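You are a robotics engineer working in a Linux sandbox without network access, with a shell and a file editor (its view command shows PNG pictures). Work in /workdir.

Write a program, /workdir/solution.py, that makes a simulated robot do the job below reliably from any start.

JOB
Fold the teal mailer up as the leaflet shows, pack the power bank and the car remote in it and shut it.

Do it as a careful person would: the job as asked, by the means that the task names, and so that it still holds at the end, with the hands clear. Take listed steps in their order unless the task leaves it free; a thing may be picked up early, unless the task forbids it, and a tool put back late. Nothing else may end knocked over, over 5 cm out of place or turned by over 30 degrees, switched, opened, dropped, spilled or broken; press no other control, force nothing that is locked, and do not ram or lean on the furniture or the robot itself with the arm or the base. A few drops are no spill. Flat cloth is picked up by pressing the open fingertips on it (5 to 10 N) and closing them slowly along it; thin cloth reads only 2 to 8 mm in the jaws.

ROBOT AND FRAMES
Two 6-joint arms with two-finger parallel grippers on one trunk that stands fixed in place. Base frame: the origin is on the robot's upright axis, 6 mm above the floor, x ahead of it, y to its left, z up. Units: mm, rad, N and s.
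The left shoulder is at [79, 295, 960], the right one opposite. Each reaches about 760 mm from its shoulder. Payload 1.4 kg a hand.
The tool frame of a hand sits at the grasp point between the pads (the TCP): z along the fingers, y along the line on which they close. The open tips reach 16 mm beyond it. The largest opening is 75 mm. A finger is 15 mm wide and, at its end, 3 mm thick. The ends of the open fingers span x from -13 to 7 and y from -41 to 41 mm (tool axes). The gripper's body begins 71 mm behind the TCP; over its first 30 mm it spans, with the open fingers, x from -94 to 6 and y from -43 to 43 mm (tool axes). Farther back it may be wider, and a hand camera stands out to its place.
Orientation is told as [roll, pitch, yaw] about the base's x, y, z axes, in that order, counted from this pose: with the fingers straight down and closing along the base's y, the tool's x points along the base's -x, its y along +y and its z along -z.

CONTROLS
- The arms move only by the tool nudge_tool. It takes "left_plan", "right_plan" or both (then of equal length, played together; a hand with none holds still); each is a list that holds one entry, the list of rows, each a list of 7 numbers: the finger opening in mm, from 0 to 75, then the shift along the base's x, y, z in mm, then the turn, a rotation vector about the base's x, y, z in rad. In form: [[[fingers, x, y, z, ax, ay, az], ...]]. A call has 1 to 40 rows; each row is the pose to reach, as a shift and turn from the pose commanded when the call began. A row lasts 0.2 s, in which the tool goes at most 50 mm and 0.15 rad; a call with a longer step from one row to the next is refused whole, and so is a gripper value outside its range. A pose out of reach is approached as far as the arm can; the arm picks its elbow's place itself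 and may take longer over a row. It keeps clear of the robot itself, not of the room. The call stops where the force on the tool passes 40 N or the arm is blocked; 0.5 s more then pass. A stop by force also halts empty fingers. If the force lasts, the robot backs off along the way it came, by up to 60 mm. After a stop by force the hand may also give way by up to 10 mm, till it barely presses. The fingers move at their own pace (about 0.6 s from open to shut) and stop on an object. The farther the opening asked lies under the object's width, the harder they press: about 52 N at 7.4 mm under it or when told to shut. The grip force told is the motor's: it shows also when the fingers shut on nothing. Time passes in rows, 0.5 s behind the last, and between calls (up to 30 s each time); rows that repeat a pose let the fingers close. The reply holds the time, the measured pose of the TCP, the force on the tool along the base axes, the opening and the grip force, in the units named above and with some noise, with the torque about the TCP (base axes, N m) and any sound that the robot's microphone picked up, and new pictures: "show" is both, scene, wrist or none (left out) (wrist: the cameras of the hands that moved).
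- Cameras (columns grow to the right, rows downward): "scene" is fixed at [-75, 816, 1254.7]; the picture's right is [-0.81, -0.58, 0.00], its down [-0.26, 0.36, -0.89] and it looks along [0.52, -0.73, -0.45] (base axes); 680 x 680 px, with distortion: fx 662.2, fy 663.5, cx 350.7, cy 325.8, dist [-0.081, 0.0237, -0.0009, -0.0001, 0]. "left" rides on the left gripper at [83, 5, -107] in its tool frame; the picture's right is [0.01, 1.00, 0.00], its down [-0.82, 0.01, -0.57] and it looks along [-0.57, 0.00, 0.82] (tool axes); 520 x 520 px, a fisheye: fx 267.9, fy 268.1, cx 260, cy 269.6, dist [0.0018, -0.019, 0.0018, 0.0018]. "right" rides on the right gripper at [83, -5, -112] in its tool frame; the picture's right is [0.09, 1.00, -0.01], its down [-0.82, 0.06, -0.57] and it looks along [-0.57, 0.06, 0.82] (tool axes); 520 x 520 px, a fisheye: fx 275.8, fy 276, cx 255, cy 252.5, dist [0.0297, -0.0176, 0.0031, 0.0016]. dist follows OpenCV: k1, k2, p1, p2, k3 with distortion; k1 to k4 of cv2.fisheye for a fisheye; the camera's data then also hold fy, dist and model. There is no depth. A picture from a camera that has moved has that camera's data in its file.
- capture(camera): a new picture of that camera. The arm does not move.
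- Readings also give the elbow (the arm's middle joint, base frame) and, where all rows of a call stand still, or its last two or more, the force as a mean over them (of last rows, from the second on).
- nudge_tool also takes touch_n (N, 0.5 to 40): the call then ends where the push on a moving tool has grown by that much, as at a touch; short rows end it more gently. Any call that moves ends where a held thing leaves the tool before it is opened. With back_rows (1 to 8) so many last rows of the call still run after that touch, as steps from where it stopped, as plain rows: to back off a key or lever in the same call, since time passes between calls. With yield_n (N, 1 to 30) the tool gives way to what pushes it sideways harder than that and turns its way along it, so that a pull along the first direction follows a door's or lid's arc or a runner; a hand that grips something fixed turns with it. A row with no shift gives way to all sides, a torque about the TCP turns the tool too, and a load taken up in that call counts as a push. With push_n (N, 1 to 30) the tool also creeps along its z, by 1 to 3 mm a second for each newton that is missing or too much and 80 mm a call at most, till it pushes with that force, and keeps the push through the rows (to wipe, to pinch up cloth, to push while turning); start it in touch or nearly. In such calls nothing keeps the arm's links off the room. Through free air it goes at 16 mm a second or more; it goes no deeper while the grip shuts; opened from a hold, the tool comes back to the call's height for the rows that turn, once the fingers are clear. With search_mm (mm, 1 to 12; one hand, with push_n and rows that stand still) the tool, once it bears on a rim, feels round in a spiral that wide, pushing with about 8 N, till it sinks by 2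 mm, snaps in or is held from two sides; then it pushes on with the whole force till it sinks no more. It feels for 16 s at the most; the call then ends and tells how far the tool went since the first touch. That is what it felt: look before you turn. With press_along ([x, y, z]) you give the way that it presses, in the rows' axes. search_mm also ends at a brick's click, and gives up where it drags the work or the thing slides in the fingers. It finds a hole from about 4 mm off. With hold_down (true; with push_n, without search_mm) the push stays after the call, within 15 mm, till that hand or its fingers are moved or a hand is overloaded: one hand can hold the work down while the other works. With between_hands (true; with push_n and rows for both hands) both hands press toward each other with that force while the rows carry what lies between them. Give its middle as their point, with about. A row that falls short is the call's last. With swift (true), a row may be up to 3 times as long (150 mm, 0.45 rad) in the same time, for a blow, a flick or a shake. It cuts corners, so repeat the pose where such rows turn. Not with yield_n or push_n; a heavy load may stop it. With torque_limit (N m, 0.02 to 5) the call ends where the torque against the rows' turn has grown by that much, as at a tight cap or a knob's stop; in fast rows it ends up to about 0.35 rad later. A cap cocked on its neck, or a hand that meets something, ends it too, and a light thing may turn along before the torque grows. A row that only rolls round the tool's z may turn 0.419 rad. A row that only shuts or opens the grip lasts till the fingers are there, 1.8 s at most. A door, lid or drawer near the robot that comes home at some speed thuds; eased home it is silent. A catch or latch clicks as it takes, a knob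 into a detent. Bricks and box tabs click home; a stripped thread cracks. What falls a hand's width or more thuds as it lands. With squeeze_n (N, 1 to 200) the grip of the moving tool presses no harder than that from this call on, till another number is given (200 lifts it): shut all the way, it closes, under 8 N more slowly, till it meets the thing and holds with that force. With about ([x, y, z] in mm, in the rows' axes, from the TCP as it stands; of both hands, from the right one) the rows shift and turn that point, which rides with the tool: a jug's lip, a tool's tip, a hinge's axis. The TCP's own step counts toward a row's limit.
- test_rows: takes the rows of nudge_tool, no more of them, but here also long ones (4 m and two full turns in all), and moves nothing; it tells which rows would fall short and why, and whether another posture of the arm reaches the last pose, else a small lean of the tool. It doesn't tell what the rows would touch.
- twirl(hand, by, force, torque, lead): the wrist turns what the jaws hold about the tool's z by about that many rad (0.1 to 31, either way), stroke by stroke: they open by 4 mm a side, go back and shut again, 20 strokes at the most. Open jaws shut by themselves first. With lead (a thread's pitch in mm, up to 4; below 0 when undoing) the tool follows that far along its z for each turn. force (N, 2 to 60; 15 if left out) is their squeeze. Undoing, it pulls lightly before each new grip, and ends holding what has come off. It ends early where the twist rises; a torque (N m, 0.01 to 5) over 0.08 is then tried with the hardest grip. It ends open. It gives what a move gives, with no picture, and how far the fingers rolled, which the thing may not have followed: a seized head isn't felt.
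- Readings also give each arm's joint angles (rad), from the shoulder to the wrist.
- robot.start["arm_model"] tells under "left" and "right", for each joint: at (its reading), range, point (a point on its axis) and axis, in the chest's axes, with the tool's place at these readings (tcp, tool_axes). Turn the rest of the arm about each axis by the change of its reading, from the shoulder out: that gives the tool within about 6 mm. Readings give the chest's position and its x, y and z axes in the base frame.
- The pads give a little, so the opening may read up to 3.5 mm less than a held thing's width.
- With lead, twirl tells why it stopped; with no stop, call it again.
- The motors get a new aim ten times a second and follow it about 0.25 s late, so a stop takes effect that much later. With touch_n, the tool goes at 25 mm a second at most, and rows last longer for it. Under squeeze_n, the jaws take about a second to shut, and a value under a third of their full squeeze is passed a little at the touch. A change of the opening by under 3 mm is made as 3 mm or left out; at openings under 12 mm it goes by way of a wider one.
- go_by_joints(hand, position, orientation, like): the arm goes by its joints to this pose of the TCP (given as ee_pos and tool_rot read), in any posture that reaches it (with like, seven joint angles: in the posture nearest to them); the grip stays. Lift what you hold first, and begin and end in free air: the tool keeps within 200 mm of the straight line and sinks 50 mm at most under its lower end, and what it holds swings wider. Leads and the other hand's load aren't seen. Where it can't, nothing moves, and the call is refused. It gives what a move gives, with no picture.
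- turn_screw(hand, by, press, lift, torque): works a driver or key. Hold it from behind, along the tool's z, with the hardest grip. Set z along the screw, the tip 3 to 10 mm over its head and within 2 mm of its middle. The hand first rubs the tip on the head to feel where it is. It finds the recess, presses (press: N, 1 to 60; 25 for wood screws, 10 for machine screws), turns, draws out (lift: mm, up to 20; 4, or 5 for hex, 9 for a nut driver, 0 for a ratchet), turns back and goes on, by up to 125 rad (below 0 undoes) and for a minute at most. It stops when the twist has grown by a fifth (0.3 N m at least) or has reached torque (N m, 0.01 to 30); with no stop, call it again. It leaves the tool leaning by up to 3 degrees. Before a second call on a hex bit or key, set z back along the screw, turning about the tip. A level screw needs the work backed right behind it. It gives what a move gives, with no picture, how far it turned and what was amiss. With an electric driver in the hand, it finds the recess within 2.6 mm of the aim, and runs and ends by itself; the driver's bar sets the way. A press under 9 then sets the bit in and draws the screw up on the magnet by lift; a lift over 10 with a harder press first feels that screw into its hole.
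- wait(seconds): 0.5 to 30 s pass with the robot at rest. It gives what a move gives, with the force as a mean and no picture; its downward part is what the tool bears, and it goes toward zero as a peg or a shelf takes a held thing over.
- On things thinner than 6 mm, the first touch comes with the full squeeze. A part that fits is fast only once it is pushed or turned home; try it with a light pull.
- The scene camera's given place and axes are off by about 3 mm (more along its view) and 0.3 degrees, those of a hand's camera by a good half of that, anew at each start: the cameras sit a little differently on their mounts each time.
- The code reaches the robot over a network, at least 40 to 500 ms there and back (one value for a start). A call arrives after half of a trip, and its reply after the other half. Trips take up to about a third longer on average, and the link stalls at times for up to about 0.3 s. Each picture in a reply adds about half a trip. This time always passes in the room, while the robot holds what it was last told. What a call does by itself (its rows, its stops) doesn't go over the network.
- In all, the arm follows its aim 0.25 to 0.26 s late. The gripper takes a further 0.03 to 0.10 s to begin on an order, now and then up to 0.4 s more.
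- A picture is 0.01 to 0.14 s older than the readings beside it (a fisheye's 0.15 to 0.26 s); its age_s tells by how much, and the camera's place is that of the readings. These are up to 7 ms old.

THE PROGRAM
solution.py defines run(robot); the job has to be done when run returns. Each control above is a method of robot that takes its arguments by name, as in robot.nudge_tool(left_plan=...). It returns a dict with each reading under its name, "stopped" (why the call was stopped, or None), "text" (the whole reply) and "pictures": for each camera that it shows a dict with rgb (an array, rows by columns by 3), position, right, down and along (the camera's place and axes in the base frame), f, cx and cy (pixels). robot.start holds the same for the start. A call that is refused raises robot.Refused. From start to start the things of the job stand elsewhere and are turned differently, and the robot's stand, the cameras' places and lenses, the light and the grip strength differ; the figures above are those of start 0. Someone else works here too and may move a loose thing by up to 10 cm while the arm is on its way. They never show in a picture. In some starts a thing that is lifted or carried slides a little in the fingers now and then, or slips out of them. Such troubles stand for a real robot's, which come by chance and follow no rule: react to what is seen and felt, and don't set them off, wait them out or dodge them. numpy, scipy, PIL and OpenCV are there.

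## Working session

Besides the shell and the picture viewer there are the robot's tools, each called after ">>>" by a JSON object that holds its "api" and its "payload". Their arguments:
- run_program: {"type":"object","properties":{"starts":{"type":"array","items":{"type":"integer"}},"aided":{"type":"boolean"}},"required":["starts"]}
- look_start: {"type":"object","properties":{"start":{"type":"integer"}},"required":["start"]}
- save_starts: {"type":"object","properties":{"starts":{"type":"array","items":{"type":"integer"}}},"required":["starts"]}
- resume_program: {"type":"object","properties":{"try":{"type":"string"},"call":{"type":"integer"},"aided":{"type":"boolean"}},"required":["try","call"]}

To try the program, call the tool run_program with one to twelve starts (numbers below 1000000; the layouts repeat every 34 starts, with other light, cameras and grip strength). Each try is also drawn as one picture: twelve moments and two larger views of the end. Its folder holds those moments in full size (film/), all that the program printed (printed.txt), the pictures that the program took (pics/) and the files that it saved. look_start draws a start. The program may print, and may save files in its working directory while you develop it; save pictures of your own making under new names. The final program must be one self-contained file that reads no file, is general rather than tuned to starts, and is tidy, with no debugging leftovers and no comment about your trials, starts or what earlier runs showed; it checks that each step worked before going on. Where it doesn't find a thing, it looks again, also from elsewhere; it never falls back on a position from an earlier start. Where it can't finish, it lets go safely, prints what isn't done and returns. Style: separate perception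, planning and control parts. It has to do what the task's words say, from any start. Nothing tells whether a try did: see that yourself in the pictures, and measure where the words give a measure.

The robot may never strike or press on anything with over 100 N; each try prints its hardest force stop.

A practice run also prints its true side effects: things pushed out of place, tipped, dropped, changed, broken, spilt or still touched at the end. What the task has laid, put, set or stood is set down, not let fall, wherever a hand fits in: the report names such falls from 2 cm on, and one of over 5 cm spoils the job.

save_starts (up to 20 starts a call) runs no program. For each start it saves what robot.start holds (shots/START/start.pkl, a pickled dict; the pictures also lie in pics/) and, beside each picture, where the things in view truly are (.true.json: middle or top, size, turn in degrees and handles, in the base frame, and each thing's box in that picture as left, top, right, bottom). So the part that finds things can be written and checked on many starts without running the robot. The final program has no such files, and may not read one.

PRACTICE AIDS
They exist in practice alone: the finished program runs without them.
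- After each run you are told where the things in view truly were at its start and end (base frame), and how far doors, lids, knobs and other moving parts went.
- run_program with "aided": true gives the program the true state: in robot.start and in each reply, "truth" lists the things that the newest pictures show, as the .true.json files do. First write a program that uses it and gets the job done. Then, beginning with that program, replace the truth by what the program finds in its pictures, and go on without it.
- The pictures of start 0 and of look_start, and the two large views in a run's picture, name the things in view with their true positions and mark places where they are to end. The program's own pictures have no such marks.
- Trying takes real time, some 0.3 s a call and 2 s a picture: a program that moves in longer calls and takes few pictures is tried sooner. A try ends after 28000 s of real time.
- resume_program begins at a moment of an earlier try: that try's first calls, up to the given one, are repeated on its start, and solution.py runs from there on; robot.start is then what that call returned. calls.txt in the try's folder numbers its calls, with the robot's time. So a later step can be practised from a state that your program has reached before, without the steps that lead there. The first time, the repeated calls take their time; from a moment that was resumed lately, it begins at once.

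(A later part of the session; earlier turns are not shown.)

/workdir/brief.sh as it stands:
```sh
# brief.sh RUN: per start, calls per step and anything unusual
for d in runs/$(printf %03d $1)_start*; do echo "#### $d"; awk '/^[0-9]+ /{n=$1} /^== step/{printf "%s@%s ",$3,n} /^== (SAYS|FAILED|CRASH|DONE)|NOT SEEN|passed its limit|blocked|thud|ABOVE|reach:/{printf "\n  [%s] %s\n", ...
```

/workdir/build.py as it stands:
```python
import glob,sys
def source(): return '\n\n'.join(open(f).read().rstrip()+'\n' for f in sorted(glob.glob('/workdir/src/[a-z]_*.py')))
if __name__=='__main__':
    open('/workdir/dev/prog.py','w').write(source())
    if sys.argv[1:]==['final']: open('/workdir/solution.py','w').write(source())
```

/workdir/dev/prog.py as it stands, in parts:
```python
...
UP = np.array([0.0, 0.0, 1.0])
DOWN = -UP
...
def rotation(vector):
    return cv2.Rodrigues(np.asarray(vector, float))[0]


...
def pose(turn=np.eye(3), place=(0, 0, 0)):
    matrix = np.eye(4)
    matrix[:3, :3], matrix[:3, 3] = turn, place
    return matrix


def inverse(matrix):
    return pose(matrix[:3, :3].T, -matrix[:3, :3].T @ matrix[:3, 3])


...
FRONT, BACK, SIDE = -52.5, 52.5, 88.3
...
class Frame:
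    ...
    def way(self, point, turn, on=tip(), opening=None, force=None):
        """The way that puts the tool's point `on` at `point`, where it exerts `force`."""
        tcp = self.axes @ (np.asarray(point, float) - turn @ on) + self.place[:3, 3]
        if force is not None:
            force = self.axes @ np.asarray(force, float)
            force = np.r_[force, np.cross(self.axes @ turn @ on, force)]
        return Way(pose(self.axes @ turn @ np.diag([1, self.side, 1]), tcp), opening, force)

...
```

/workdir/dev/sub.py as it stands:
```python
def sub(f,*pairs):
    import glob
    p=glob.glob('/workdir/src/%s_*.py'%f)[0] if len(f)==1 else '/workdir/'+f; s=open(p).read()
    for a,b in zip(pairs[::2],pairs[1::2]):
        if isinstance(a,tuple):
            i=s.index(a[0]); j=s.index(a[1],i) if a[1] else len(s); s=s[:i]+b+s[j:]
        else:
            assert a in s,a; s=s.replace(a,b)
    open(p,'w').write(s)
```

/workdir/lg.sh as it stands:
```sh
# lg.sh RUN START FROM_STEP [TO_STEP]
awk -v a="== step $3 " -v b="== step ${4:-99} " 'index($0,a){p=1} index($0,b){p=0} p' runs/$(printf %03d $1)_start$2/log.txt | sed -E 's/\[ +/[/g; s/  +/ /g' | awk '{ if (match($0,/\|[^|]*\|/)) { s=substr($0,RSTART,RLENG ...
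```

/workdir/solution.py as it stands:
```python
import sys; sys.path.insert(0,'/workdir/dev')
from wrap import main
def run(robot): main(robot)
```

>>> {"api": "run_program", "payload": {"starts": [28,5,8,15], "aided": true}}

```text
start 28: the program ran to its end; ended at 954 s after 459 calls; force stops 0; side effects: post box lid is still touched; post box flap is still touched; post box left dust is still touched; picture: runs/082_start28/film.png
truly, at the start (base frame, mm): teal mailer middle [516.0, 54.0, 746.0], turned 47.0 degrees; power bank middle [457.0, 319.0, 752.0], turned 37.0 degrees; teal mailer inside top [513.0, 57.0, 748.0], turned 47.0 degrees; car remote middle [655.0, -404.0, 753.0], turned 133.0 degrees; teal mailer tuck flap middle [343.0, 217.0, 746.0], turned to -0.0 degrees (shut 90.0, open 0.0); teal mailer lid middle [398.0, 165.0, 746.0], turned to -0.0 degrees (shut 90.0, open 0.0); teal mailer right lid wing middle [465.0, 237.0, 746.0], turned to 0.0 degrees (shut 90.0, open 0.0); teal mailer left lid wing middle [331.0, 94.0, 746.0], turned to 0.0 degrees (shut 90.0, open 0.0); teal mailer back wall middle [457.0, 110.0, 746.0], turned to -0.0 degrees (shut 90.0, open 0.0); teal mailer right back ear middle [531.0, 188.0, 746.0], turned to 0.0 degrees (shut 90.0, open 0.0); teal mailer left back ear middle [384.0, 30.0, 746.0], turned to 0.0 degrees (shut 90.0, open 0.0); teal mailer right outer wall middle [597.0, 140.0, 746.0], turned to -0.0 degrees (shut 90.0, open 0.0); teal mailer left outer wall middle [436.0, -31.0, 746.0], turned to -0.0 degrees (shut 90.0, open 0.0); teal mailer right wall top middle [619.0, 164.0, 746.0], turned to 0.0 degrees (shut 90.0, open 0.0); teal mailer left wall top middle [414.0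, -55.0, 746.0], turned to 0.0 degrees (shut 90.0, open 0.0); teal mailer right inner wall middle [640.0, 187.0, 746.0], turned to 0.0 degrees (shut 90.0, open 0.0)
truly, at the end (base frame, mm): teal mailer middle [443.0, 4.0, 747.0], turned -94.0 degrees; power bank middle [452.0, 18.0, 756.0], turned -99.0 degrees; teal mailer inside top [447.0, 4.0, 749.0], turned -94.0 degrees; car remote middle [425.0, -45.0, 756.0], turned 170.0 degrees; teal mailer left lid wing middle [505.0, 97.0, 857.0], turned to 1.5 degrees (shut 90.0, open 0.0); teal mailer lid middle [498.0, -1.0, 856.0], turned to -1.8 degrees (shut 90.0, open 0.0); teal mailer tuck flap middle [491.0, -1.0, 931.0], turned to 21.3 degrees (shut 90.0, open 0.0); teal mailer left wall top middle [449.0, 89.0, 806.0], turned to 82.3 degrees (shut 90.0, open 0.0); teal mailer left inner wall middle [449.0, 85.0, 778.0], turned to 96.9 degrees (shut 90.0, open 0.0); teal mailer left outer wall middle [450.0, 92.0, 777.0], turned to 89.6 degrees (shut 90.0, open 0.0); teal mailer back wall middle [495.0, 0.0, 776.0], turned to 89.5 degrees (shut 90.0, open 0.0); teal mailer right lid wing middle [490.0, -99.0, 856.0], turned to -0.9 degrees (shut 90.0, open 0.0); teal mailer right wall top middle [436.0, -81.0, 805.0], turned to 80.6 degrees (shut 90.0, open 0.0); teal mailer front wall middle [390.0, 8.0, 776.0], turned to 89.6 degrees (shut 90.0, open 0.0); teal mailer right inner wall middle [437.0, -77.0, 777.0], turned to 98.6 degrees (shut 90.0, open 0.0); teal mailer right outer wall middle [436.0, -84.0, 776.0], turned to 89.6 degrees (shut 90.0, open 0.0)
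truly, parts that move: teal mailer tuck flap turns from 90 (shut) to 0 (open) degrees: -0 at the start, -0 to 42.5 on the way, 21.3 at the end; teal mailer lid turns from 90 (shut) to 0 (open) degrees: -0 at the start, -14 to 7.9 on the way, -1.8 at the end; teal mailer right lid wing turns from 90 (shut) to 0 (open) degrees: 0 at the start, -9.9 to 0.1 on the way, -0.9 at the end; teal mailer left lid wing turns from 90 (shut) to 0 (open) degrees: 0 at the start, -9.9 to 2.9 on the way, 1.5 at the end; teal mailer back wall turns from 90 (shut) to 0 (open) degrees: -0 at the start, -0 to 151.1 on the way, 89.5 at the end; teal mailer right back ear turns from 90 (shut) to 0 (open) degrees: 0 at the start, -39.9 to 162.6 on the way, 89.5 at the end; teal mailer left back ear turns from 90 (shut) to 0 (open) degrees: 0 at the start, -39.9 to 162.3 on the way, 89.5 at the end; teal mailer right outer wall turns from 90 (shut) to 0 (open) degrees: -0 at the start, -0 to 90.5 on the way, 89.6 at the end

start 5: the program ran to its end; ended at 754 s after 405 calls; force stops 0; side effects: none; picture: runs/082_start5/film.png
truly, at the start (base frame, mm): teal mailer middle [406.0, 21.0, 742.0], turned -59.0 degrees; power bank middle [459.0, -326.0, 748.0], turned -155.0 degrees; teal mailer inside top [409.0, 23.0, 743.0], turned -59.0 degrees; car remote middle [280.0, 311.0, 748.0], turned 70.0 degrees; teal mailer right front ear middle [393.0, -113.0, 742.0], turned to -0.0 degrees (shut 90.0, open 0.0); teal mailer front wall middle [336.0, -21.0, 742.0], turned to 0.0 degrees (shut 90.0, open 0.0); teal mailer left wall top middle [328.0, 149.0, 742.0], turned to 0.0 degrees (shut 90.0, open 0.0); teal mailer left inner wall middle [311.0, 176.0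, 742.0], turned to 0.0 degrees (shut 90.0, open 0.0); teal mailer left outer wall middle [345.0, 121.0, 742.0], turned to -0.0 degrees (shut 90.0, open 0.0); teal mailer left front ear middle [281.0, 71.0, 742.0], turned to -0.0 degrees (shut 90.0, open 0.0); teal mailer right outer wall middle [467.0, -80.0, 742.0], turned to -0.0 degrees (shut 90.0, open 0.0); teal mailer right wall top middle [484.0, -107.0, 742.0], turned to 0.0 degrees (shut 90.0, open 0.0); teal mailer left back ear middle [418.0, 155.0, 742.0], turned to 0.0 degrees (shut 90.0, open 0.0); teal mailer right inner wall middle [500.0, -134.0, 742.0], turned to 0.0 degrees (shut 90.0, open 0.0); teal mailer right back ear middle [530.0, -30.0, 742.0], turned to 0.0 degrees (shut 90.0, open 0.0); teal mailer back wall middle [476.0, 63.0, 742.0], turned to -0.0 degrees (shut 90.0, open 0.0)
truly, at the end (base frame, mm): teal mailer middle [387.0, 2.0, 742.0], turned -97.0 degrees; power bank middle [389.0, -19.0, 751.0], turned -94.0 degrees; teal mailer inside top [391.0, 2.0, 743.0], turned -97.0 degrees; car remote middle [394.0, 48.0, 751.0], turned -5.0 degrees; teal mailer left lid wing middle [454.0, 93.0, 851.0], turned to 1.5 degrees (shut 90.0, open 0.0); teal mailer right lid wing middle [432.0, -102.0, 851.0], turned to -1.1 degrees (shut 90.0, open 0.0); teal mailer left wall top middle [397.0, 87.0, 800.0], turned to 80.6 degrees (shut 90.0, open 0.0); teal mailer right wall top middle [377.0, -82.0, 800.0], turned to 80.5 degrees (shut 90.0, open 0.0); teal mailer tuck flap middle [439.0, -4.0, 926.0], turned to 18.3 degrees (shut 90.0, open 0.0); teal mailer left front ear middle [367.0, 90.0, 769.0], turned to 89.5 degrees (shut 90.0, open 0.0); teal mailer left inner wall middle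 [396.0, 83.0, 772.0], turned to 98.6 degrees (shut 90.0, open 0.0); teal mailer left outer wall middle [397.0, 90.0, 771.0], turned to 89.6 degrees (shut 90.0, open 0.0); teal mailer lid middle [443.0, -4.0, 851.0], turned to -3.0 degrees (shut 90.0, open 0.0); teal mailer right inner wall middle [377.0, -79.0, 772.0], turned to 98.7 degrees (shut 90.0, open 0.0); teal mailer right outer wall middle [376.0, -86.0, 771.0], turned to 89.6 degrees (shut 90.0, open 0.0); teal mailer front wall middle [334.0, 8.0, 770.0], turned to 89.5 degrees (shut 90.0, open 0.0)
truly, parts that move: teal mailer right front ear turns from 90 (shut) to 0 (open) degrees: -0 at the start, -62.6 to 161.2 on the way, 89.5 at the end; teal mailer front wall turns from 90 (shut) to 0 (open) degrees: 0 at the start, 0 to 156.5 on the way, 89.5 at the end; teal mailer left wall top turns from 90 (shut) to 0 (open) degrees: 0 at the start, 0 to 98.5 on the way, 80.6 at the end; teal mailer left inner wall turns from 90 (shut) to 0 (open) degrees: 0 at the start, 0 to 110.8 on the way, 98.6 at the end; teal mailer left outer wall turns from 90 (shut) to 0 (open) degrees: -0 at the start, -0 to 90.5 on the way, 89.6 at the end; teal mailer left front ear turns from 90 (shut) to 0 (open) degrees: -0 at the start, -62.6 to 164.1 on the way, 89.5 at the end; teal mailer right outer wall turns from 90 (shut) to 0 (open) degrees: -0 at the start, -0 to 90.4 on the way, 89.6 at the end; teal mailer right wall top turns from 90 (shut) to 0 (open) degrees: 0 at the start, 0 to 98.2 on the way, 80.5 at the end

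start 8: the program ran to its end; ended at 987 s after 470 calls; force stops 0; side effects: post box lid is still touched; post box flap is still touched; post box left dust is still touched; picture: runs/082_start8/film.png
truly, at the start (base frame, mm): teal mailer middle [445.0, -78.0, 734.0], turned 140.0 degrees; power bank middle [525.0, 120.0, 740.0], turned 105.0 degrees; teal mailer inside top [442.0, -81.0, 735.0], turned 140.0 degrees; car remote middle [231.0, -407.0, 740.0], turned -144.0 degrees; teal mailer left lid wing middle [415.0, -265.0, 734.0], turned to 0.0 degrees (shut 90.0, open 0.0); teal mailer tuck flap middle [291.0, -259.0, 734.0], turned to -0.0 degrees (shut 90.0, open 0.0); teal mailer lid middle [340.0, -201.0, 734.0], turned to -0.0 degrees (shut 90.0, open 0.0); teal mailer left back ear middle [475.0, -209.0, 734.0], turned to 0.0 degrees (shut 90.0, open 0.0); teal mailer back wall middle [392.0, -140.0, 734.0], turned to -0.0 degrees (shut 90.0, open 0.0); teal mailer right lid wing middle [265.0, -138.0, 734.0], turned to 0.0 degrees (shut 90.0, open 0.0); teal mailer left outer wall middle [534.0, -154.0, 734.0], turned to -0.0 degrees (shut 90.0, open 0.0); teal mailer left wall top middle [559.0, -175.0, 734.0], turned to 0.0 degrees (shut 90.0, open 0.0); teal mailer left inner wall middle [583.0, -196.0, 734.0], turned to 0.0 degrees (shut 90.0, open 0.0); teal mailer right back ear middle [311.0, -69.0, 734.0], turned to 0.0 degrees (shut 90.0, open 0.0); teal mailer left front ear middle [579.0, -87.0, 734.0], turned to -0.0 degrees (shut 90.0, open 0.0); teal mailer right outer wall middle [355.0, -2.0, 734.0], turned to -0.0 degrees (shut 90.0, open 0.0)
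truly, at the end (base frame, mm): teal mailer middle [358.0, -8.0, 734.0], turned -94.0 degrees; power bank middle [365.0, 8.0, 744.0], turned 79.0 degrees; teal mailer inside top [362.0, -8.0, 736.0], turned -94.0 degrees; car remote middle [340.0, -57.0, 743.0], turned 170.0 degrees; teal mailer left lid wing middle [421.0, 86.0, 844.0], turned to -0.2 degrees (shut 90.0, open 0.0); teal mailer lid middle [414.0, -12.0, 843.0], turned to -3.1 degrees (shut 90.0, open 0.0); teal mailer tuck flap middle [408.0, -12.0, 918.0], turned to 23.6 degrees (shut 90.0, open 0.0); teal mailer left wall top middle [364.0, 77.0, 793.0], turned to 80.6 degrees (shut 90.0, open 0.0); teal mailer left inner wall middle [363.0, 73.0, 765.0], turned to 98.6 degrees (shut 90.0, open 0.0); teal mailer left outer wall middle [364.0, 80.0, 764.0], turned to 89.6 degrees (shut 90.0, open 0.0); teal mailer back wall middle [411.0, -12.0, 763.0], turned to 89.5 degrees (shut 90.0, open 0.0); teal mailer right lid wing middle [408.0, -110.0, 843.0], turned to -0.9 degrees (shut 90.0, open 0.0); teal mailer right wall top middle [352.0, -93.0, 793.0], turned to 80.3 degrees (shut 90.0, open 0.0); teal mailer front wall middle [305.0, -5.0, 763.0], turned to 89.6 degrees (shut 90.0, open 0.0); teal mailer right inner wall middle [353.0, -89.0, 765.0], turned to 98.9 degrees (shut 90.0, open 0.0); teal mailer right outer wall middle [352.0, -97.0, 763.0], turned to 89.6 degrees (shut 90.0, open 0.0)
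truly, parts that move: teal mailer left lid wing turns from 90 (shut) to 0 (open) degrees: 0 at the start, -15.9 to 0.6 on the way, -0.2 at the end; teal mailer tuck flap turns from 90 (shut) to 0 (open) degrees: -0 at the start, -0 to 46.7 on the way, 23.6 at the end; teal mailer lid turns from 90 (shut) to 0 (open) degrees: -0 at the start, -16.5 to 7.9 on the way, -3.1 at the end; teal mailer left back ear turns from 90 (shut) to 0 (open) degrees: 0 at the start, -49.8 to 163.6 on the way, 89.5 at the end; teal mailer back wall turns from 90 (shut) to 0 (open) degrees: -0 at the start, -0 to 153.9 on the way, 89.5 at the end; teal mailer right lid wing turns from 90 (shut) to 0 (open) degrees: 0 at the start, -15.9 to 2.8 on the way, -0.9 at the end; teal mailer left outer wall turns from 90 (shut) to 0 (open) degrees: -0 at the start, -0 to 90.4 on the way, 89.6 at the end; teal mailer left wall top turns from 90 (shut) to 0 (open) degrees: 0 at the start, 0 to 98.2 on the way, 80.6 at the end

start 15: the program ran to its end; ended at 809 s after 450 calls; force stops 0; side effects: post box lid is still touched; post box left dust is still touched; picture: runs/082_start15/film.png
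truly, at the start (base frame, mm): teal mailer middle [307.0, 205.0, 735.0], turned 155.0 degrees; power bank middle [358.0, 375.0, 742.0], turned -124.0 degrees; teal mailer inside top [305.0, 202.0, 737.0], turned 155.0 degrees; car remote middle [547.0, -147.0, 742.0], turned -63.0 degrees; teal mailer right front ear middle [243.0, 323.0, 735.0], turned to -0.0 degrees (shut 90.0, open 0.0); teal mailer front wall middle [341.0, 279.0, 735.0], turned to 0.0 degrees (shut 90.0, open 0.0); teal mailer right outer wall middle [200.0, 255.0, 735.0], turned to -0.0 degrees (shut 90.0, open 0.0); teal mailer right wall top middle [171.0, 268.0, 735.0], turned to 0.0 degrees (shut 90.0, open 0.0); teal mailer right inner wall middle [142.0, 282.0, 735.0], turned to 0.0 degrees (shut 90.0, open 0.0); teal mailer left front ear middle [438.0, 232.0, 735.0], turned to -0.0 degrees (shut 90.0, open 0.0); teal mailer right back ear middle [175.0, 178.0, 735.0], turned to 0.0 degrees (shut 90.0, open 0.0); teal mailer back wall middle [272.0, 131.0, 735.0], turned to -0.0 degrees (shut 90.0, open 0.0); teal mailer left outer wall middle [413.0, 156.0, 735.0], turned to -0.0 degrees (shut 90.0, open 0.0); teal mailer left wall top middle [443.0, 142.0, 735.0], turned to 0.0 degrees (shut 90.0, open 0.0); teal mailer left back ear middle [371.0, 87.0, 735.0], turned to 0.0 degrees (shut 90.0, open 0.0); teal mailer left inner wall middle [472.0, 129.0, 735.0], turned to 0.0 degrees (shut 90.0, open 0.0)
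truly, at the end (base frame, mm): teal mailer middle [377.0, -12.0, 735.0], turned -91.0 degrees; power bank middle [382.0, 5.0, 745.0], turned 82.0 degrees; teal mailer inside top [381.0, -12.0, 737.0], turned -91.0 degrees; car remote middle [362.0, -62.0, 745.0], turned -4.0 degrees; teal mailer left lid wing middle [434.0, 85.0, 845.0], turned to 1.3 degrees (shut 90.0, open 0.0); teal mailer lid middle [432.0, -13.0, 844.0], turned to -2.8 degrees (shut 90.0, open 0.0); teal mailer tuck flap middle [419.0, -12.0, 915.0], turned to 41.9 degrees (shut 90.0, open 0.0); teal mailer left wall top middle [378.0, 74.0, 794.0], turned to 80.6 degrees (shut 90.0, open 0.0); teal mailer left inner wall middle [378.0, 70.0, 766.0], turned to 98.6 degrees (shut 90.0, open 0.0); teal mailer left outer wall middle [378.0, 77.0, 765.0], turned to 89.6 degrees (shut 90.0, open 0.0); teal mailer back wall middle [429.0, -13.0, 765.0], turned to 89.6 degrees (shut 90.0, open 0.0); teal mailer right lid wing middle [430.0, -111.0, 845.0], turned to 1.2 degrees (shut 90.0, open 0.0); teal mailer right wall top middle [375.0, -97.0, 794.0], turned to 80.9 degrees (shut 90.0, open 0.0); teal mailer right inner wall middle [375.0, -93.0, 766.0], turned to 98.3 degrees (shut 90.0, open 0.0); teal mailer right outer wall middle [375.0, -100.0, 765.0], turned to 89.6 degrees (shut 90.0, open 0.0); teal mailer front wall middle [324.0, -10.0, 764.0], turned to 89.5 degrees (shut 90.0, open 0.0)
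truly, parts that move: teal mailer right front ear turns from 90 (shut) to 0 (open) degrees: -0 at the start, -57.8 to 161.1 on the way, 89.5 at the end; teal mailer front wall turns from 90 (shut) to 0 (open) degrees: 0 at the start, 0 to 155.3 on the way, 89.5 at the end; teal mailer right outer wall turns from 90 (shut) to 0 (open) degrees: -0 at the start, -0 to 90.5 on the way, 89.6 at the end; teal mailer right wall top turns from 90 (shut) to 0 (open) degrees: 0 at the start, 0 to 98.7 on the way, 80.9 at the end; teal mailer right inner wall turns from 90 (shut) to 0 (open) degrees: 0 at the start, 0 to 105 on the way, 98.3 at the end; teal mailer left front ear turns from 90 (shut) to 0 (open) degrees: -0 at the start, -57.8 to 160.7 on the way, 89.5 at the end; teal mailer right back ear turns from 90 (shut) to 0 (open) degrees: 0 at the start, -46.2 to 159.8 on the way, 89.4 at the end; teal mailer back wall turns from 90 (shut) to 0 (open) degrees: -0 at the start, -0 to 152.9 on the way, 89.6 at the end
```

```bash
cd /workdir; bash brief.sh 82
```

```text
#### runs/082_start15
0@ 1@40 2@75 3@100 4@155 5@166 6@186 7@239 8@278 9@321 
  [357] == SAYS Trying again, as the tuck flap does not stay folded
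  [403] == SAYS Trying again, as the tuck flap does not stay folded
  [449] == FAILED Trouble the tuck flap does not stay folded
#### runs/082_start28
0@ 1@82 2@104 3@117 4@163 5@174 6@194 7@248 8@287 9@330 
  [366] == SAYS Trying again, as the tuck flap does not stay folded
  [412] == SAYS Trying again, as the tuck flap does not stay folded
  [458] == FAILED Trouble the tuck flap does not stay folded
#### runs/082_start5
0@ 1@80 2@89 3@102 4@139 5@150 6@170 7@224 8@263 
  [287]    ITEM power bank NOT SEEN ([459.0, -326.0, 748.0], -155.0, [89.0, 52.0, 16.0], 0)
9@310 
  [346] == SAYS Trying again, as the tuck flap does not stay folded
  [392] == SAYS Trying again, as the tuck flap does not stay folded
  [405] == FAILED Halted [456. 185. 920.] is out of reach
#### runs/082_start8
0@ 1@76 2@98 3@111 4@148 5@159 6@179 7@233 8@272 9@341 
  [377] == SAYS Trying again, as the tuck flap does not stay folded
  [423] == SAYS Trying again, as the tuck flap does not stay folded
  [469] == FAILED Trouble the tuck flap does not stay folded
```

```bash
cd /workdir && bash lg.sh 82 28 9 | head -30 | cut -c1-170; echo; bash lg.sh 82 15 9 | sed -n 6,20p | cut -c1-170;  echo; bash lg.sh 82 5 9 | tail -16 | cut -c1-170
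```

```text
== step 9 fold the flaps of the lid
331 examine_box+1 r e[-1 0 -1] F[-1 1 1] o41/0 l e[-1 -1 -1] F[0 0 1] o57/0 |492 11 y-89|
 SEEN 0s [498.3 11.6] -88.6
334 fold_flaps+5 l e[-1 -1 -2] F[-1 4 0] o51/0 
335 fold_flaps+6 l e[-1 -1 -1] F[0 1 0] o51/0 
336 fold_flaps+7 l e[0 -1 -2] F[0 2 0] o2/57 lid=1
337 fold_flaps+9 l e[-1 -1 -3] F[1 -2 0] o2/57 
338 fold_against+9 r e[-1 0 -1] F[1 -7 0] o44/0 |492 12 y-89|
339 fold_against+11 r e[1 -1 -1] F[-2 7 2] o44/0 l e[-2 0 -4] F[0 -4 2] o2/57 tuck=21
340 fold_against+11 r e[3 7 3] F[3 0 4] o44/0 l e[-3 1 -4] F[-2 -5 3] o2/57 |492 12 y-90|tuck=23
341 fold_against+11 r e[0 18 6] F[2 1 4] o44/0 l e[-2 -1 -4] F[-1 -7 2] o2/57 tuck=25
342 fold_against+11 r e[-2 25 13] F[1 7 12] o44/0 l e[0 -1 -3] F[-4 -9 2] o2/57 |493 12 y-91|tuck=30 back=91
343 fold_against+11 r e[-4 29 16] F[1 4 11] o44/0 l e[1 -2 -3] F[-1 -4 1] o2/57 |493 13 y-91|tuck=33
344 fold_against+11 r e[-4 31 16] F[0 4 10] o44/0 l e[1 -2 -2] F[-1 -1 2] o2/57 |493 13 y-92|tuck=36
345 fold_against+12 r e[1 -1 0] F[0 -6 -2] o44/0 l e[1 -9 -4] F[0 -4 2] o2/57 |478 8 y-91|tuck=18 lid=-2
346 fold_against+13 r e[0 0 -1] F[0 0 0] o44/0 
 SEEN 0s [485.5 11.3] -90.4 tuck=12(18)
348 fold_against+9 r e[1 -2 0] F[1 -5 0] o44/0 |479 8 y-91|
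349 fold_against+11 r e[1 0 -2] F[2 -3 -1] o44/0 l e[0 -7 -4] F[0 -6 7] o2/57 |480 8 y-90 t1|tuck=26
350 fold_against+11 r e[1 5 3] F[1 8 6] o44/0 l e[0 -6 -4] F[-1 -8 3] o2/57 |481 9 y-91|tuck=33
351 fold_against+11 r e[-2 16 7] F[2 6 10] o44/0 l e[1 -6 -4] F[0 -6 1] o2/57 |482 9 y-91|tuck=38
352 fold_against+11 r e[-4 26 12] F[2 1 8] o44/0 l e[1 -6 -3] F[-2 -1 5] o2/57 tuck=35
353 fold_against+11 r e[-5 32 16] F[0 6 10] o44/0 l e[2 -8 -3] F[-1 0 3] o2/57 tuck=37
354 fold_against+11 r e[-4 34 16] F[1 2 9] o44/0 l e[3 -9 -3] F[0 -3 1] o2/57 |482 9 y-92|tuck=41
355 fold_against+12 r e[0 0 0] F[0 -2 0] o44/0 l e[2 -10 -3] F[-1 -1 2] o2/57 |477 8 y-91|tuck=19
356 fold_against+13 r e[0 0 -1] F[-1 2 0] o44/0 |477 8 y-90|
 SEEN 0s [485.8 10.1] -90.4 tuck=15(19)
358 fold_against+9 r e[-1 -1 3] F[0 0 2] o44/0 |478 8 y-90|
359 fold_against+11 r e[1 -3 -2] F[0 8 2] o44/0 l e[0 -6 -3] F[1 -6 2] o2/57 |481 9 y-90|tuck=30
360 fold_against+11 r e[2 1 0] F[2 5 6] o44/0 l e[0 -4 -4] F[-1 -4 2] o2/57 |483 10 y-91|tuck=39

327 fold_flaps+7 l e[0 0 0] F[0 0 0] o2/54 lid=0
328 fold_flaps+9 l e[0 0 -1] F[0 2 2] o2/54 
329 fold_against+9 r e[1 -1 -1] F[1 -5 -1] o43/0 
330 fold_against+11 r e[2 2 -4] F[-2 6 0] o46/0 l e[-2 1 -1] F[0 0 2] o2/54 tuck=18
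331 fold_against+11 r e[2 10 1] F[1 3 5] o45/0 l e[-2 3 -2] F[-1 -5 4] o2/54 |424 -1 y-88|tuck=23
332 fold_against+11 r e[0 19 6] F[1 7 9] o45/0 l e[-1 1 -1] F[-1 -3 0] o2/54 back=91 tuck=25
333 fold_against+11 r e[-2 25 11] F[1 7 13] o45/0 l e[0 0 -1] F[-2 -3 0] o2/54 |425 -1 y-89|tuck=30
334 fold_against+11 r e[-4 30 14] F[2 2 13] o45/0 l e[1 -1 -1] F[-2 0 2] o2/54 tuck=33
335 fold_against+11 r e[-4 32 15] F[1 3 11] o46/0 l e[1 -1 -1] F[1 -2 0] o2/54 tuck=37
336 fold_against+12 r e[1 0 -2] F[-1 -3 0] o46/0 l e[1 -9 -2] F[0 -1 2] o2/54 |410 -5 y-89|tuck=20 lid=-2 lw=2
337 fold_against+13 r e[0 -1 -2] F[-1 1 0] o46/0 |410 -5 y-88|
 SEEN 0s [400.8 -3.2] -88.3 tuck=27(20)
339 fold_against+9 r e[0 -2 -1] F[2 -5 -1] o46/0 
340 fold_against+11 r e[1 0 -2] F[0 8 2] o46/0 l e[0 -6 -2] F[1 -5 1] o2/54 |411 -4 y-88|tuck=27
341 fold_against+11 r e[1 4 0] F[1 8 7] o46/0 l e[0 -5 -2] F[0 -7 1] o2/54 |412 -4 y-89|tuck=38

392 fold_against+13 r e[0 0 -1] F[-2 1 -1] o45/0 |387 2 y-97 t1|
 SEEN 0s [383.7 2.7] -96.8 tuck=20(18)
== SAYS Trying again, as the tuck flap does not stay folded
394 retreat+9 l e[-2 0 -2] F[0 -2 1] o22/0 |387 2 y-97|
395 retreat+9 l e[-1 -2 -2] F[-2 4 0] o22/0 
396 retreat+9 l e[0 1 0] F[1 -3 -1] o22/0 
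397 retreat+9 r e[0 0 0] F[-1 0 0] o65/0 
398 retreat+9 r e[2 -1 -3] F[1 -2 -2] o65/0 
399 retreat+9 r e[-2 0 0] F[-1 -3 -1] o65/0 
400 persist+5 l e[-4 -3 -3] F[0 -1 -1] o22/0 r e[-1 0 0] F[1 -1 0] o65/0 
 SEEN 0s [381.2 0.9] -96.9
403 examine_box+1 r e[0 0 0] F[-1 1 0] o65/0 l e[-3 -2 -3] F[0 1 1] o22/0 
 SEEN 0s [380.7 -0.2] -96.9
405 fold_flaps+5 l e[22 -94 27] F[0 1 1] o22/0 
== FAILED Halted [456. 185. 920.] is out of reach
cpu 24 {'rfe': 90, 'front': 90, 'lt': 81, 'li': 99, 'lo': 90, 'lfe': 90, 'ro': 90, 'rt': 80, 'lbe': 90, 'ri': 99, 'rbe': 90, 'back': 89, 'lw': 2, 'tuck': 18, 'lid': -3, '
```

```bash
cd /workdir && cat > /tmp/e.py <<'EOF'
import sys; sys.path.insert(0,'/workdir/dev')
from sub import sub
sub('f','[-56, BACK, 124]','[-60, BACK, 110]')
sub('c','''        for lean in (0, 2, -2, 4, -4, 7, -7, 10, -10, 14, -14, 19, -19, 25, -25):
            leant = pivot @ pose(rotation(across * np.radians(lean))) @ inverse(pivot) @ way.pose
''','''        for lean, axis in itertools.product((0, 2, 4, 7, 10, 14, 19, 25), (across, -across, UP, DOWN)):
            leant = pivot @ pose(rotation(axis * np.radians(lean))) @ inverse(pivot) @ way.pose
''')
EOF
python3 /tmp/e.py; python3 build.py
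for s in 28 5 8 15; do echo "## $s"; bash lg.sh 82 $s 6 8 | grep "roll_side+10" | awk '{printf "%s%s%s %s%s%s | ",$4,","$5,","$6,$7,","$8,","$9} NR%10==0{print ""}' | sed 's/e\[//g; s/F\[/F/g; s/\]//g'; bash lg.sh 82 $s 6 8 | grep -B1 "click" | grep -v "^--" | awk '{printf "%s %s; ",$2,$4}'; echo; bash lg.sh 82 $s 8 9 | grep "COVERED" | tail -1; done; bash lg.sh 82 8 8 9 | grep "ITEM\|set_aside+3\|put_in+5\|> " | cut -c1-130
```

```text
## 28
3,0,4 F-2,1,2 | 3,0,2 F-4,-3,4 | 1,-1,1 F-1,0,6 | -3,-3,-5 F0,-1,8 | -4,-3,-5 F0,0,9 | -4,-3,-3 F2,3,4 | -1,-2,-1 F0,-1,2 | 0,-3,-1 F-1,-2,1 | 4,-1,2 F-2,-4,5 | 2,2,3 F-1,-2,3 | 
-7,1,7 F1,1,5 | -8,0,6 F2,-1,3 | -3,-4,-3 F0,1,4 | 2,-6,-6 F0,1,8 | 5,-6,-10 F-2,3,6 | 6,-9,-10 F-1,0,4 | 3,-7,-6 F0,-2,2 | 1,-6,-4 F2,-3,2 | -3,-5,-1 F2,-2,4 | 0,-1,-1 F-1,1,0 | 
latch+7 e[-5; 240 click,; latch+7 e[5; 279 click,; 
 COVERED 7436 ('power bank', array([-17., 12., 9.]), -1, 0, [88.0, 52.0, 15.0]) ('car remote', array([46., 2., 10.]), 89, 0, [73.0, 36.0, 16.0])
## 5
7,0,7 F-2,-1,4 | 8,0,6 F-2,-1,4 | 4,-1,1 F0,1,4 | -2,-5,-3 F-3,-1,11 | -4,-5,-3 F0,0,11 | -4,-4,-4 F1,0,5 | -1,-3,-3 F0,-1,4 | 0,-4,-2 F-1,-1,3 | 5,-3,2 F-3,-2,4 | 0,0,3 F-2,-4,7 | 
-8,2,8 F1,0,4 | -7,1,7 F1,1,6 | -3,-1,2 F-1,1,4 | 3,-4,-5 F1,0,9 | 4,-5,-6 F-1,1,8 | 6,-5,-7 F-2,1,3 | 3,-5,-3 F0,-2,2 | 2,-4,-2 F1,-2,2 | -2,-2,0 F4,-2,5 | 1,0,0 F0,1,1 | 
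latch+5 e[-3; 215 click,; latch+7 e[5; 255 click,; 
 COVERED 7612 ('power bank', array([18., 10., 9.]), 2, 0, [89.0, 52.0, 16.0]) ('car remote', array([-46., 1., 9.]), -88, 0, [75.0, 38.0, 16.0])
## 8
-9,1,7 F2,-1,4 | -8,1,7 F1,0,4 | -4,-1,0 F0,0,4 | 2,-5,-4 F2,-1,9 | 3,-5,-7 F-1,1,7 | 4,-6,-8 F-1,0,3 | 2,-4,-5 F1,-1,2 | 0,-4,-2 F0,-1,1 | -4,-2,0 F1,-3,7 | 0,0,1 F0,0,1 | 
7,0,6 F-3,-1,5 | 6,0,6 F-1,0,6 | 1,-2,-1 F-1,2,4 | -3,-6,-5 F-3,-2,12 | -4,-6,-6 F1,2,7 | -6,-7,-9 F1,0,4 | -2,-5,-5 F-1,-1,3 | -1,-5,-4 F-1,-2,1 | 3,-3,-1 F-2,-2,4 | 0,0,-1 F2,2,0 | 
latch+5 e[4; 224 click,; latch+7 e[-4; 264 click,; 
 COVERED 7872 ('power bank', array([-17., 12., 9.]), -2, 0, [95.0, 56.0, 16.0]) ('car remote', array([48., -1., 9.]), 88, 0, [73.0, 36.0, 15.0])
## 15
-3,0,3 F2,-1,2 | -3,0,3 F3,-1,4 | -2,-1,1 F2,1,6 | 3,-4,-4 F0,1,8 | 4,-4,-6 F-1,-1,10 | 4,-4,-5 F-1,1,4 | 1,-3,-2 F-1,1,3 | -1,-3,-1 F1,-1,3 | -2,1,1 F1,-1,1 | -1,2,1 F0,0,3 | 
3,0,3 F-2,1,2 | 4,0,4 F-3,1,3 | 2,-1,1 F0,2,6 | -3,-5,-4 F-1,0,9 | -3,-6,-5 F0,1,9 | -3,-4,-4 F2,1,3 | -2,-4,-1 F0,-1,4 | 0,-4,-1 F-1,-2,2 | 1,0,1 F0,-1,1 | 1,2,2 F1,0,2 | 
latch+5 e[3; 230 click,; latch+5 e[-3; 269 click,; 
 COVERED 8172 ('power bank', array([-20., 12., 10.]), -2, 0, [96.0, 56.0, 16.0]) ('car remote', array([48., 0., 10.]), -89, 0, [74.0, 37.0, 17.0])
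 ITEM car remote [232.9 -405.7] -144 [72.3 36.1] ([231.0, -407.0, 740.0], -144.0, [73.0, 36.0, 15.0], 0)
 ITEM car remote [232.6 -406.2] -145 [71.3 35.6] ([231.0, -407.0, 740.0], -144.0, [73.0, 36.0, 15.0], 0)
284 set_aside+3 r e[1 -1 0] F[0 0 4] o36/53 
 ITEM car remote [315.5 -457.7] 147 [72.4 36.2] ([313.0, -457.0, 740.0], 148.0, [73.0, 36.0, 15.0], 0)
 ITEM car remote [315.9 -458. ] 147 [72.6 36.3] ([313.0, -457.0, 740.0], 148.0, [73.0, 36.0, 15.0], 0)
 ITEM car remote [316.1 -458.1] 147 [71.7 35.9] ([313.0, -457.0, 740.0], 148.0, [73.0, 36.0, 15.0], 0)
297 set_aside+3 r e[0 -1 0] F[-1 -3 9] o35/53 
 ITEM car remote [319.9 -459.8] 124 [72.8 36.4] ([317.0, -459.0, 740.0], 124.0, [73.0, 36.0, 15.0], 0)
 ITEM car remote [320.5 -460.3] 124 [72.2 36.1] ([317.0, -459.0, 740.0], 124.0, [73.0, 36.0, 15.0], 0)
 ITEM car remote [320. -461.8] 123 [71.9 36. ] ([317.0, -459.0, 740.0], 124.0, [73.0, 36.0, 15.0], 0)
310 put_in+5 r e[0 -2 0] F[1 -1 4] o35/54 
 ITEM power bank [478.8 340.8] 5 [94. 55.2] ([477.0, 340.0, 740.0], -175.0, [95.0, 56.0, 16.0], 0)
 ITEM power bank [478.7 340.7] 5 [93.3 54.8] ([477.0, 340.0, 740.0], -175.0, [95.0, 56.0, 16.0], 0)
330 put_in+5 l e[-1 1 1] F[-4 -3 7] o55/54 |422 -4 y-88|
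```

>>> {"api": "run_program", "payload": {"starts": [12,0,30], "aided": true}}

```text
start 12: the program ran to its end; ended at 583 s after 293 calls; force stops 0; side effects: none; picture: runs/083_start12/film.png
truly, at the start (base frame, mm): teal mailer middle [392.0, 65.0, 743.0], turned -2.0 degrees; power bank middle [265.0, -281.0, 750.0], turned 162.0 degrees; teal mailer inside top [392.0, 69.0, 745.0], turned -2.0 degrees; car remote middle [344.0, 495.0, 749.0], turned -21.0 degrees; teal mailer left front ear middle [281.0, -12.0, 743.0], turned to -0.0 degrees (shut 90.0, open 0.0); teal mailer left lid wing middle [299.0, 230.0, 743.0], turned to 0.0 degrees (shut 90.0, open 0.0); teal mailer lid middle [397.0, 226.0, 743.0], turned to -0.0 degrees (shut 90.0, open 0.0); teal mailer tuck flap middle [400.0, 302.0, 743.0], turned to -0.0 degrees (shut 90.0, open 0.0); teal mailer left outer wall middle [274.0, 68.0, 743.0], turned to -0.0 degrees (shut 90.0, open 0.0); teal mailer left back ear middle [287.0, 148.0, 743.0], turned to 0.0 degrees (shut 90.0, open 0.0); teal mailer front wall middle [389.0, -17.0, 743.0], turned to 0.0 degrees (shut 90.0, open 0.0); teal mailer left wall top middle [242.0, 70.0, 743.0], turned to -0.0 degrees (shut 90.0, open 0.0); teal mailer back wall middle [395.0, 146.0, 743.0], turned to -0.0 degrees (shut 90.0, open 0.0); teal mailer left inner wall middle [210.0, 71.0, 743.0], turned to -0.0 degrees (shut 90.0, open 0.0); teal mailer right lid wing middle [495.0, 223.0, 743.0], turned to 0.0 degrees (shut 90.0, open 0.0); teal mailer right back ear middle [502.0, 141.0, 743.0], turned to 0.0 degrees (shut 90.0, open 0.0)
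truly, at the end (base frame, mm): teal mailer middle [475.0, 8.0, 743.0], turned -90.0 degrees; power bank middle [265.0, -281.0, 750.0], turned 162.0 degrees; teal mailer inside top [479.0, 8.0, 745.0], turned -90.0 degrees; car remote middle [476.0, 56.0, 752.0], turned 0.0 degrees; teal mailer left wall top middle [476.0, 93.0, 802.0], turned to 80.9 degrees (shut 90.0, open 0.0); teal mailer left lid wing middle [529.0, 106.0, 852.0], turned to 1.3 degrees (shut 90.0, open 0.0); teal mailer left outer wall middle [476.0, 97.0, 772.0], turned to 89.6 degrees (shut 90.0, open 0.0); teal mailer left inner wall middle [476.0, 90.0, 774.0], turned to 98.3 degrees (shut 90.0, open 0.0); teal mailer right wall top middle [475.0, -77.0, 802.0], turned to 80.1 degrees (shut 90.0, open 0.0); teal mailer right lid wing middle [529.0, -90.0, 852.0], turned to -1.2 degrees (shut 90.0, open 0.0); teal mailer right outer wall middle [475.0, -80.0, 772.0], turned to 89.6 degrees (shut 90.0, open 0.0); teal mailer right inner wall middle [475.0, -73.0, 774.0], turned to 99.1 degrees (shut 90.0, open 0.0); teal mailer right back ear middle [505.0, -77.0, 771.0], turned to 89.5 degrees (shut 90.0, open 0.0); teal mailer front wall middle [423.0, 8.0, 772.0], turned to 89.3 degrees (shut 90.0, open 0.0); teal mailer tuck flap middle [524.0, 8.0, 928.0], turned to 12.2 degrees (shut 90.0, open 0.0); teal mailer lid middle [529.0, 8.0, 852.0], turned to -0.5 degrees (shut 90.0, open 0.0)
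truly, parts that move: teal mailer left front ear turns from 90 (shut) to 0 (open) degrees: -0 at the start, -68.1 to 162.7 on the way, 89.5 at the end; teal mailer left lid wing turns from 90 (shut) to 0 (open) degrees: 0 at the start, -11.7 to 3.6 on the way, 1.3 at the end; teal mailer lid turns from 90 (shut) to 0 (open) degrees: -0 at the start, -15.1 to 7.6 on the way, -0.5 at the end; teal mailer tuck flap turns from 90 (shut) to 0 (open) degrees: -0 at the start, -0 to 39.9 on the way, 12.2 at the end; teal mailer left outer wall turns from 90 (shut) to 0 (open) degrees: -0 at the start, -0 to 90.5 on the way, 89.6 at the end; teal mailer left back ear turns from 90 (shut) to 0 (open) degrees: 0 at the start, -42.6 to 164.7 on the way, 89.5 at the end; teal mailer front wall turns from 90 (shut) to 0 (open) degrees: 0 at the start, 0 to 159.5 on the way, 89.3 at the end; teal mailer left wall top turns from 90 (shut) to 0 (open) degrees: -0 at the start, -0 to 98.6 on the way, 80.9 at the end

start 0: the program ran to its end; ended at 840 s after 388 calls; force stops 0; side effects: none; picture: runs/083_start0/film.png
truly, at the start (base frame, mm): teal mailer middle [460.0, -10.0, 736.0], turned 77.0 degrees; power bank middle [431.0, 468.0, 743.0], turned -153.0 degrees; teal mailer inside top [456.0, -9.0, 737.0], turned 77.0 degrees; car remote middle [590.0, -259.0, 742.0], turned 85.0 degrees; teal mailer right lid wing middle [324.0, 121.0, 736.0], turned to 0.0 degrees (shut 90.0, open 0.0); teal mailer right back ear middle [406.0, 113.0, 736.0], turned to 0.0 degrees (shut 90.0, open 0.0); teal mailer right inner wall middle [500.0, 167.0, 736.0], turned to 0.0 degrees (shut 90.0, open 0.0); teal mailer right wall top middle [493.0, 136.0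, 736.0], turned to 0.0 degrees (shut 90.0, open 0.0); teal mailer right outer wall middle [486.0, 104.0, 736.0], turned to -0.0 degrees (shut 90.0, open 0.0); teal mailer lid middle [303.0, 25.0, 736.0], turned to -0.0 degrees (shut 90.0, open 0.0); teal mailer tuck flap middle [229.0, 42.0, 736.0], turned to -0.0 degrees (shut 90.0, open 0.0); teal mailer back wall middle [381.0, 8.0, 736.0], turned to -0.0 degrees (shut 90.0, open 0.0); teal mailer right front ear middle [562.0, 77.0, 736.0], turned to -0.0 degrees (shut 90.0, open 0.0); teal mailer left inner wall middle [420.0, -187.0, 736.0], turned to 0.0 degrees (shut 90.0, open 0.0); teal mailer left lid wing middle [281.0, -70.0, 736.0], turned to 0.0 degrees (shut 90.0, open 0.0); teal mailer left wall top middle [427.0, -156.0, 736.0], turned to 0.0 degrees (shut 90.0, open 0.0)
truly, at the end (base frame, mm): teal mailer middle [424.0, 2.0, 736.0], turned -91.0 degrees; teal mailer left wall top middle [426.0, 88.0, 795.0], turned to 79.8 degrees (shut 90.0, open 0.0); teal mailer left outer wall middle [426.0, 91.0, 765.0], turned to 89.6 degrees (shut 90.0, open 0.0); teal mailer left inner wall middle [426.0, 84.0, 767.0], turned to 99.4 degrees (shut 90.0, open 0.0); teal mailer right wall top middle [422.0, -83.0, 795.0], turned to 80.4 degrees (shut 90.0, open 0.0); teal mailer right outer wall middle [422.0, -86.0, 765.0], turned to 89.6 degrees (shut 90.0, open 0.0); teal mailer right inner wall middle [422.0, -79.0, 767.0], turned to 98.8 degrees (shut 90.0, open 0.0); teal mailer front wall middle [371.0, 4.0, 765.0], turned to 89.1 degrees (shut 90.0, open 0.0); teal mailer lid middle [424.0, 2.0, 792.0], turned to 91.3 degrees (shut 90.0, open 0.0)
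truly, parts that move: teal mailer right lid wing turns from 90 (shut) to 0 (open) degrees: 0 at the start, -13.2 to 172 on the way, 92.3 at the end; teal mailer right back ear turns from 90 (shut) to 0 (open) degrees: 0 at the start, -43.7 to 159.3 on the way, 89.5 at the end; teal mailer right inner wall turns from 90 (shut) to 0 (open) degrees: 0 at the start, 0 to 111.3 on the way, 98.8 at the end; teal mailer right wall top turns from 90 (shut) to 0 (open) degrees: 0 at the start, 0 to 98.3 on the way, 80.4 at the end; teal mailer right outer wall turns from 90 (shut) to 0 (open) degrees: -0 at the start, -0 to 90.4 on the way, 89.6 at the end; teal mailer lid turns from 90 (shut) to 0 (open) degrees: -0 at the start, -14.1 to 91.3 on the way, 91.3 at the end; teal mailer tuck flap turns from 90 (shut) to 0 (open) degrees: -0 at the start, -0 to 133.4 on the way, 88.3 at the end; teal mailer back wall turns from 90 (shut) to 0 (open) degrees: -0 at the start, -0 to 152.1 on the way, 91.3 at the end

start 30: the program ran to its end; ended at 725 s after 390 calls; force stops 0; side effects: none; picture: runs/083_start30/film.png
truly, at the start (base frame, mm): teal mailer middle [313.0, 40.0, 737.0], turned -96.0 degrees; power bank middle [409.0, -264.0, 743.0], turned -106.0 degrees; teal mailer inside top [317.0, 40.0, 738.0], turned -96.0 degrees; car remote middle [449.0, 328.0, 743.0], turned -91.0 degrees; teal mailer left inner wall middle [332.0, 221.0, 737.0], turned to 0.0 degrees (shut 90.0, open 0.0); teal mailer right inner wall middle [293.0, -140.0, 737.0], turned to 0.0 degrees (shut 90.0, open 0.0); teal mailer left wall top middle [329.0, 189.0, 737.0], turned to 0.0 degrees (shut 90.0, open 0.0); teal mailer right wall top middle [297.0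, -109.0, 737.0], turned to 0.0 degrees (shut 90.0, open 0.0); teal mailer left outer wall middle [325.0, 157.0, 737.0], turned to -0.0 degrees (shut 90.0, open 0.0)
truly, at the end (base frame, mm): teal mailer middle [417.0, 0.0, 737.0], turned -96.0 degrees; teal mailer right wall top middle [407.0, -85.0, 796.0], turned to 80.0 degrees (shut 90.0, open 0.0); teal mailer left wall top middle [426.0, 84.0, 796.0], turned to 79.7 degrees (shut 90.0, open 0.0); teal mailer right outer wall middle [407.0, -88.0, 766.0], turned to 89.6 degrees (shut 90.0, open 0.0); teal mailer left outer wall middle [426.0, 88.0, 766.0], turned to 89.6 degrees (shut 90.0, open 0.0); teal mailer right inner wall middle [408.0, -81.0, 768.0], turned to 99.2 degrees (shut 90.0, open 0.0); teal mailer left inner wall middle [426.0, 81.0, 768.0], turned to 99.5 degrees (shut 90.0, open 0.0); teal mailer front wall middle [364.0, 5.0, 766.0], turned to 89.1 degrees (shut 90.0, open 0.0); teal mailer lid middle [417.0, 0.0, 793.0], turned to 91.3 degrees (shut 90.0, open 0.0)
truly, parts that move: teal mailer left inner wall turns from 90 (shut) to 0 (open) degrees: 0 at the start, 0 to 107.8 on the way, 99.5 at the end; teal mailer right inner wall turns from 90 (shut) to 0 (open) degrees: 0 at the start, 0 to 108.7 on the way, 99.2 at the end; teal mailer left wall top turns from 90 (shut) to 0 (open) degrees: 0 at the start, 0 to 99.4 on the way, 79.7 at the end; teal mailer right wall top turns from 90 (shut) to 0 (open) degrees: 0 at the start, 0 to 98.8 on the way, 80 at the end; teal mailer left outer wall turns from 90 (shut) to 0 (open) degrees: -0 at the start, -0 to 90.5 on the way, 89.6 at the end; teal mailer left front ear turns from 90 (shut) to 0 (open) degrees: -0 at the start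, -62 to 161.5 on the way, 89.5 at the end; teal mailer left back ear turns from 90 (shut) to 0 (open) degrees: 0 at the start, -48.4 to 164.9 on the way, 89.5 at the end; teal mailer right outer wall turns from 90 (shut) to 0 (open) degrees: -0 at the start, -0 to 90.5 on the way, 89.6 at the end
```

```bash
cd /workdir; bash brief.sh 83
```

```text
#### runs/083_start0
0@ 1@76 2@98 3@111 4@148 5@159 6@179 7@234 8@273 9@316 10@363 11@369 
  [380]    ABOVE 0.00
  [380]    ABOVE 0.00
  [388] == DONE
#### runs/083_start12
0@ 1@66 2@75 3@88 4@125 5@136 6@156 7@210 8@248 
  [272] == SAYS Trying again, as the power bank is not to be reached
  [283] == SAYS Trying again, as the power bank is not to be reached
  [293] == FAILED Trouble the power bank is not to be reached
#### runs/083_start30
0@ 1@56 
  [62]    ITEM power bank NOT SEEN ([409.0, -264.0, 743.0], -106.0, [95.0, 56.0, 16.0], 0)
2@95 3@114 4@151 5@162 6@182 7@236 8@275 9@318 10@365 11@371 
  [382]    ABOVE 0.00
  [382]    ABOVE 0.00
  [390] == DONE
```

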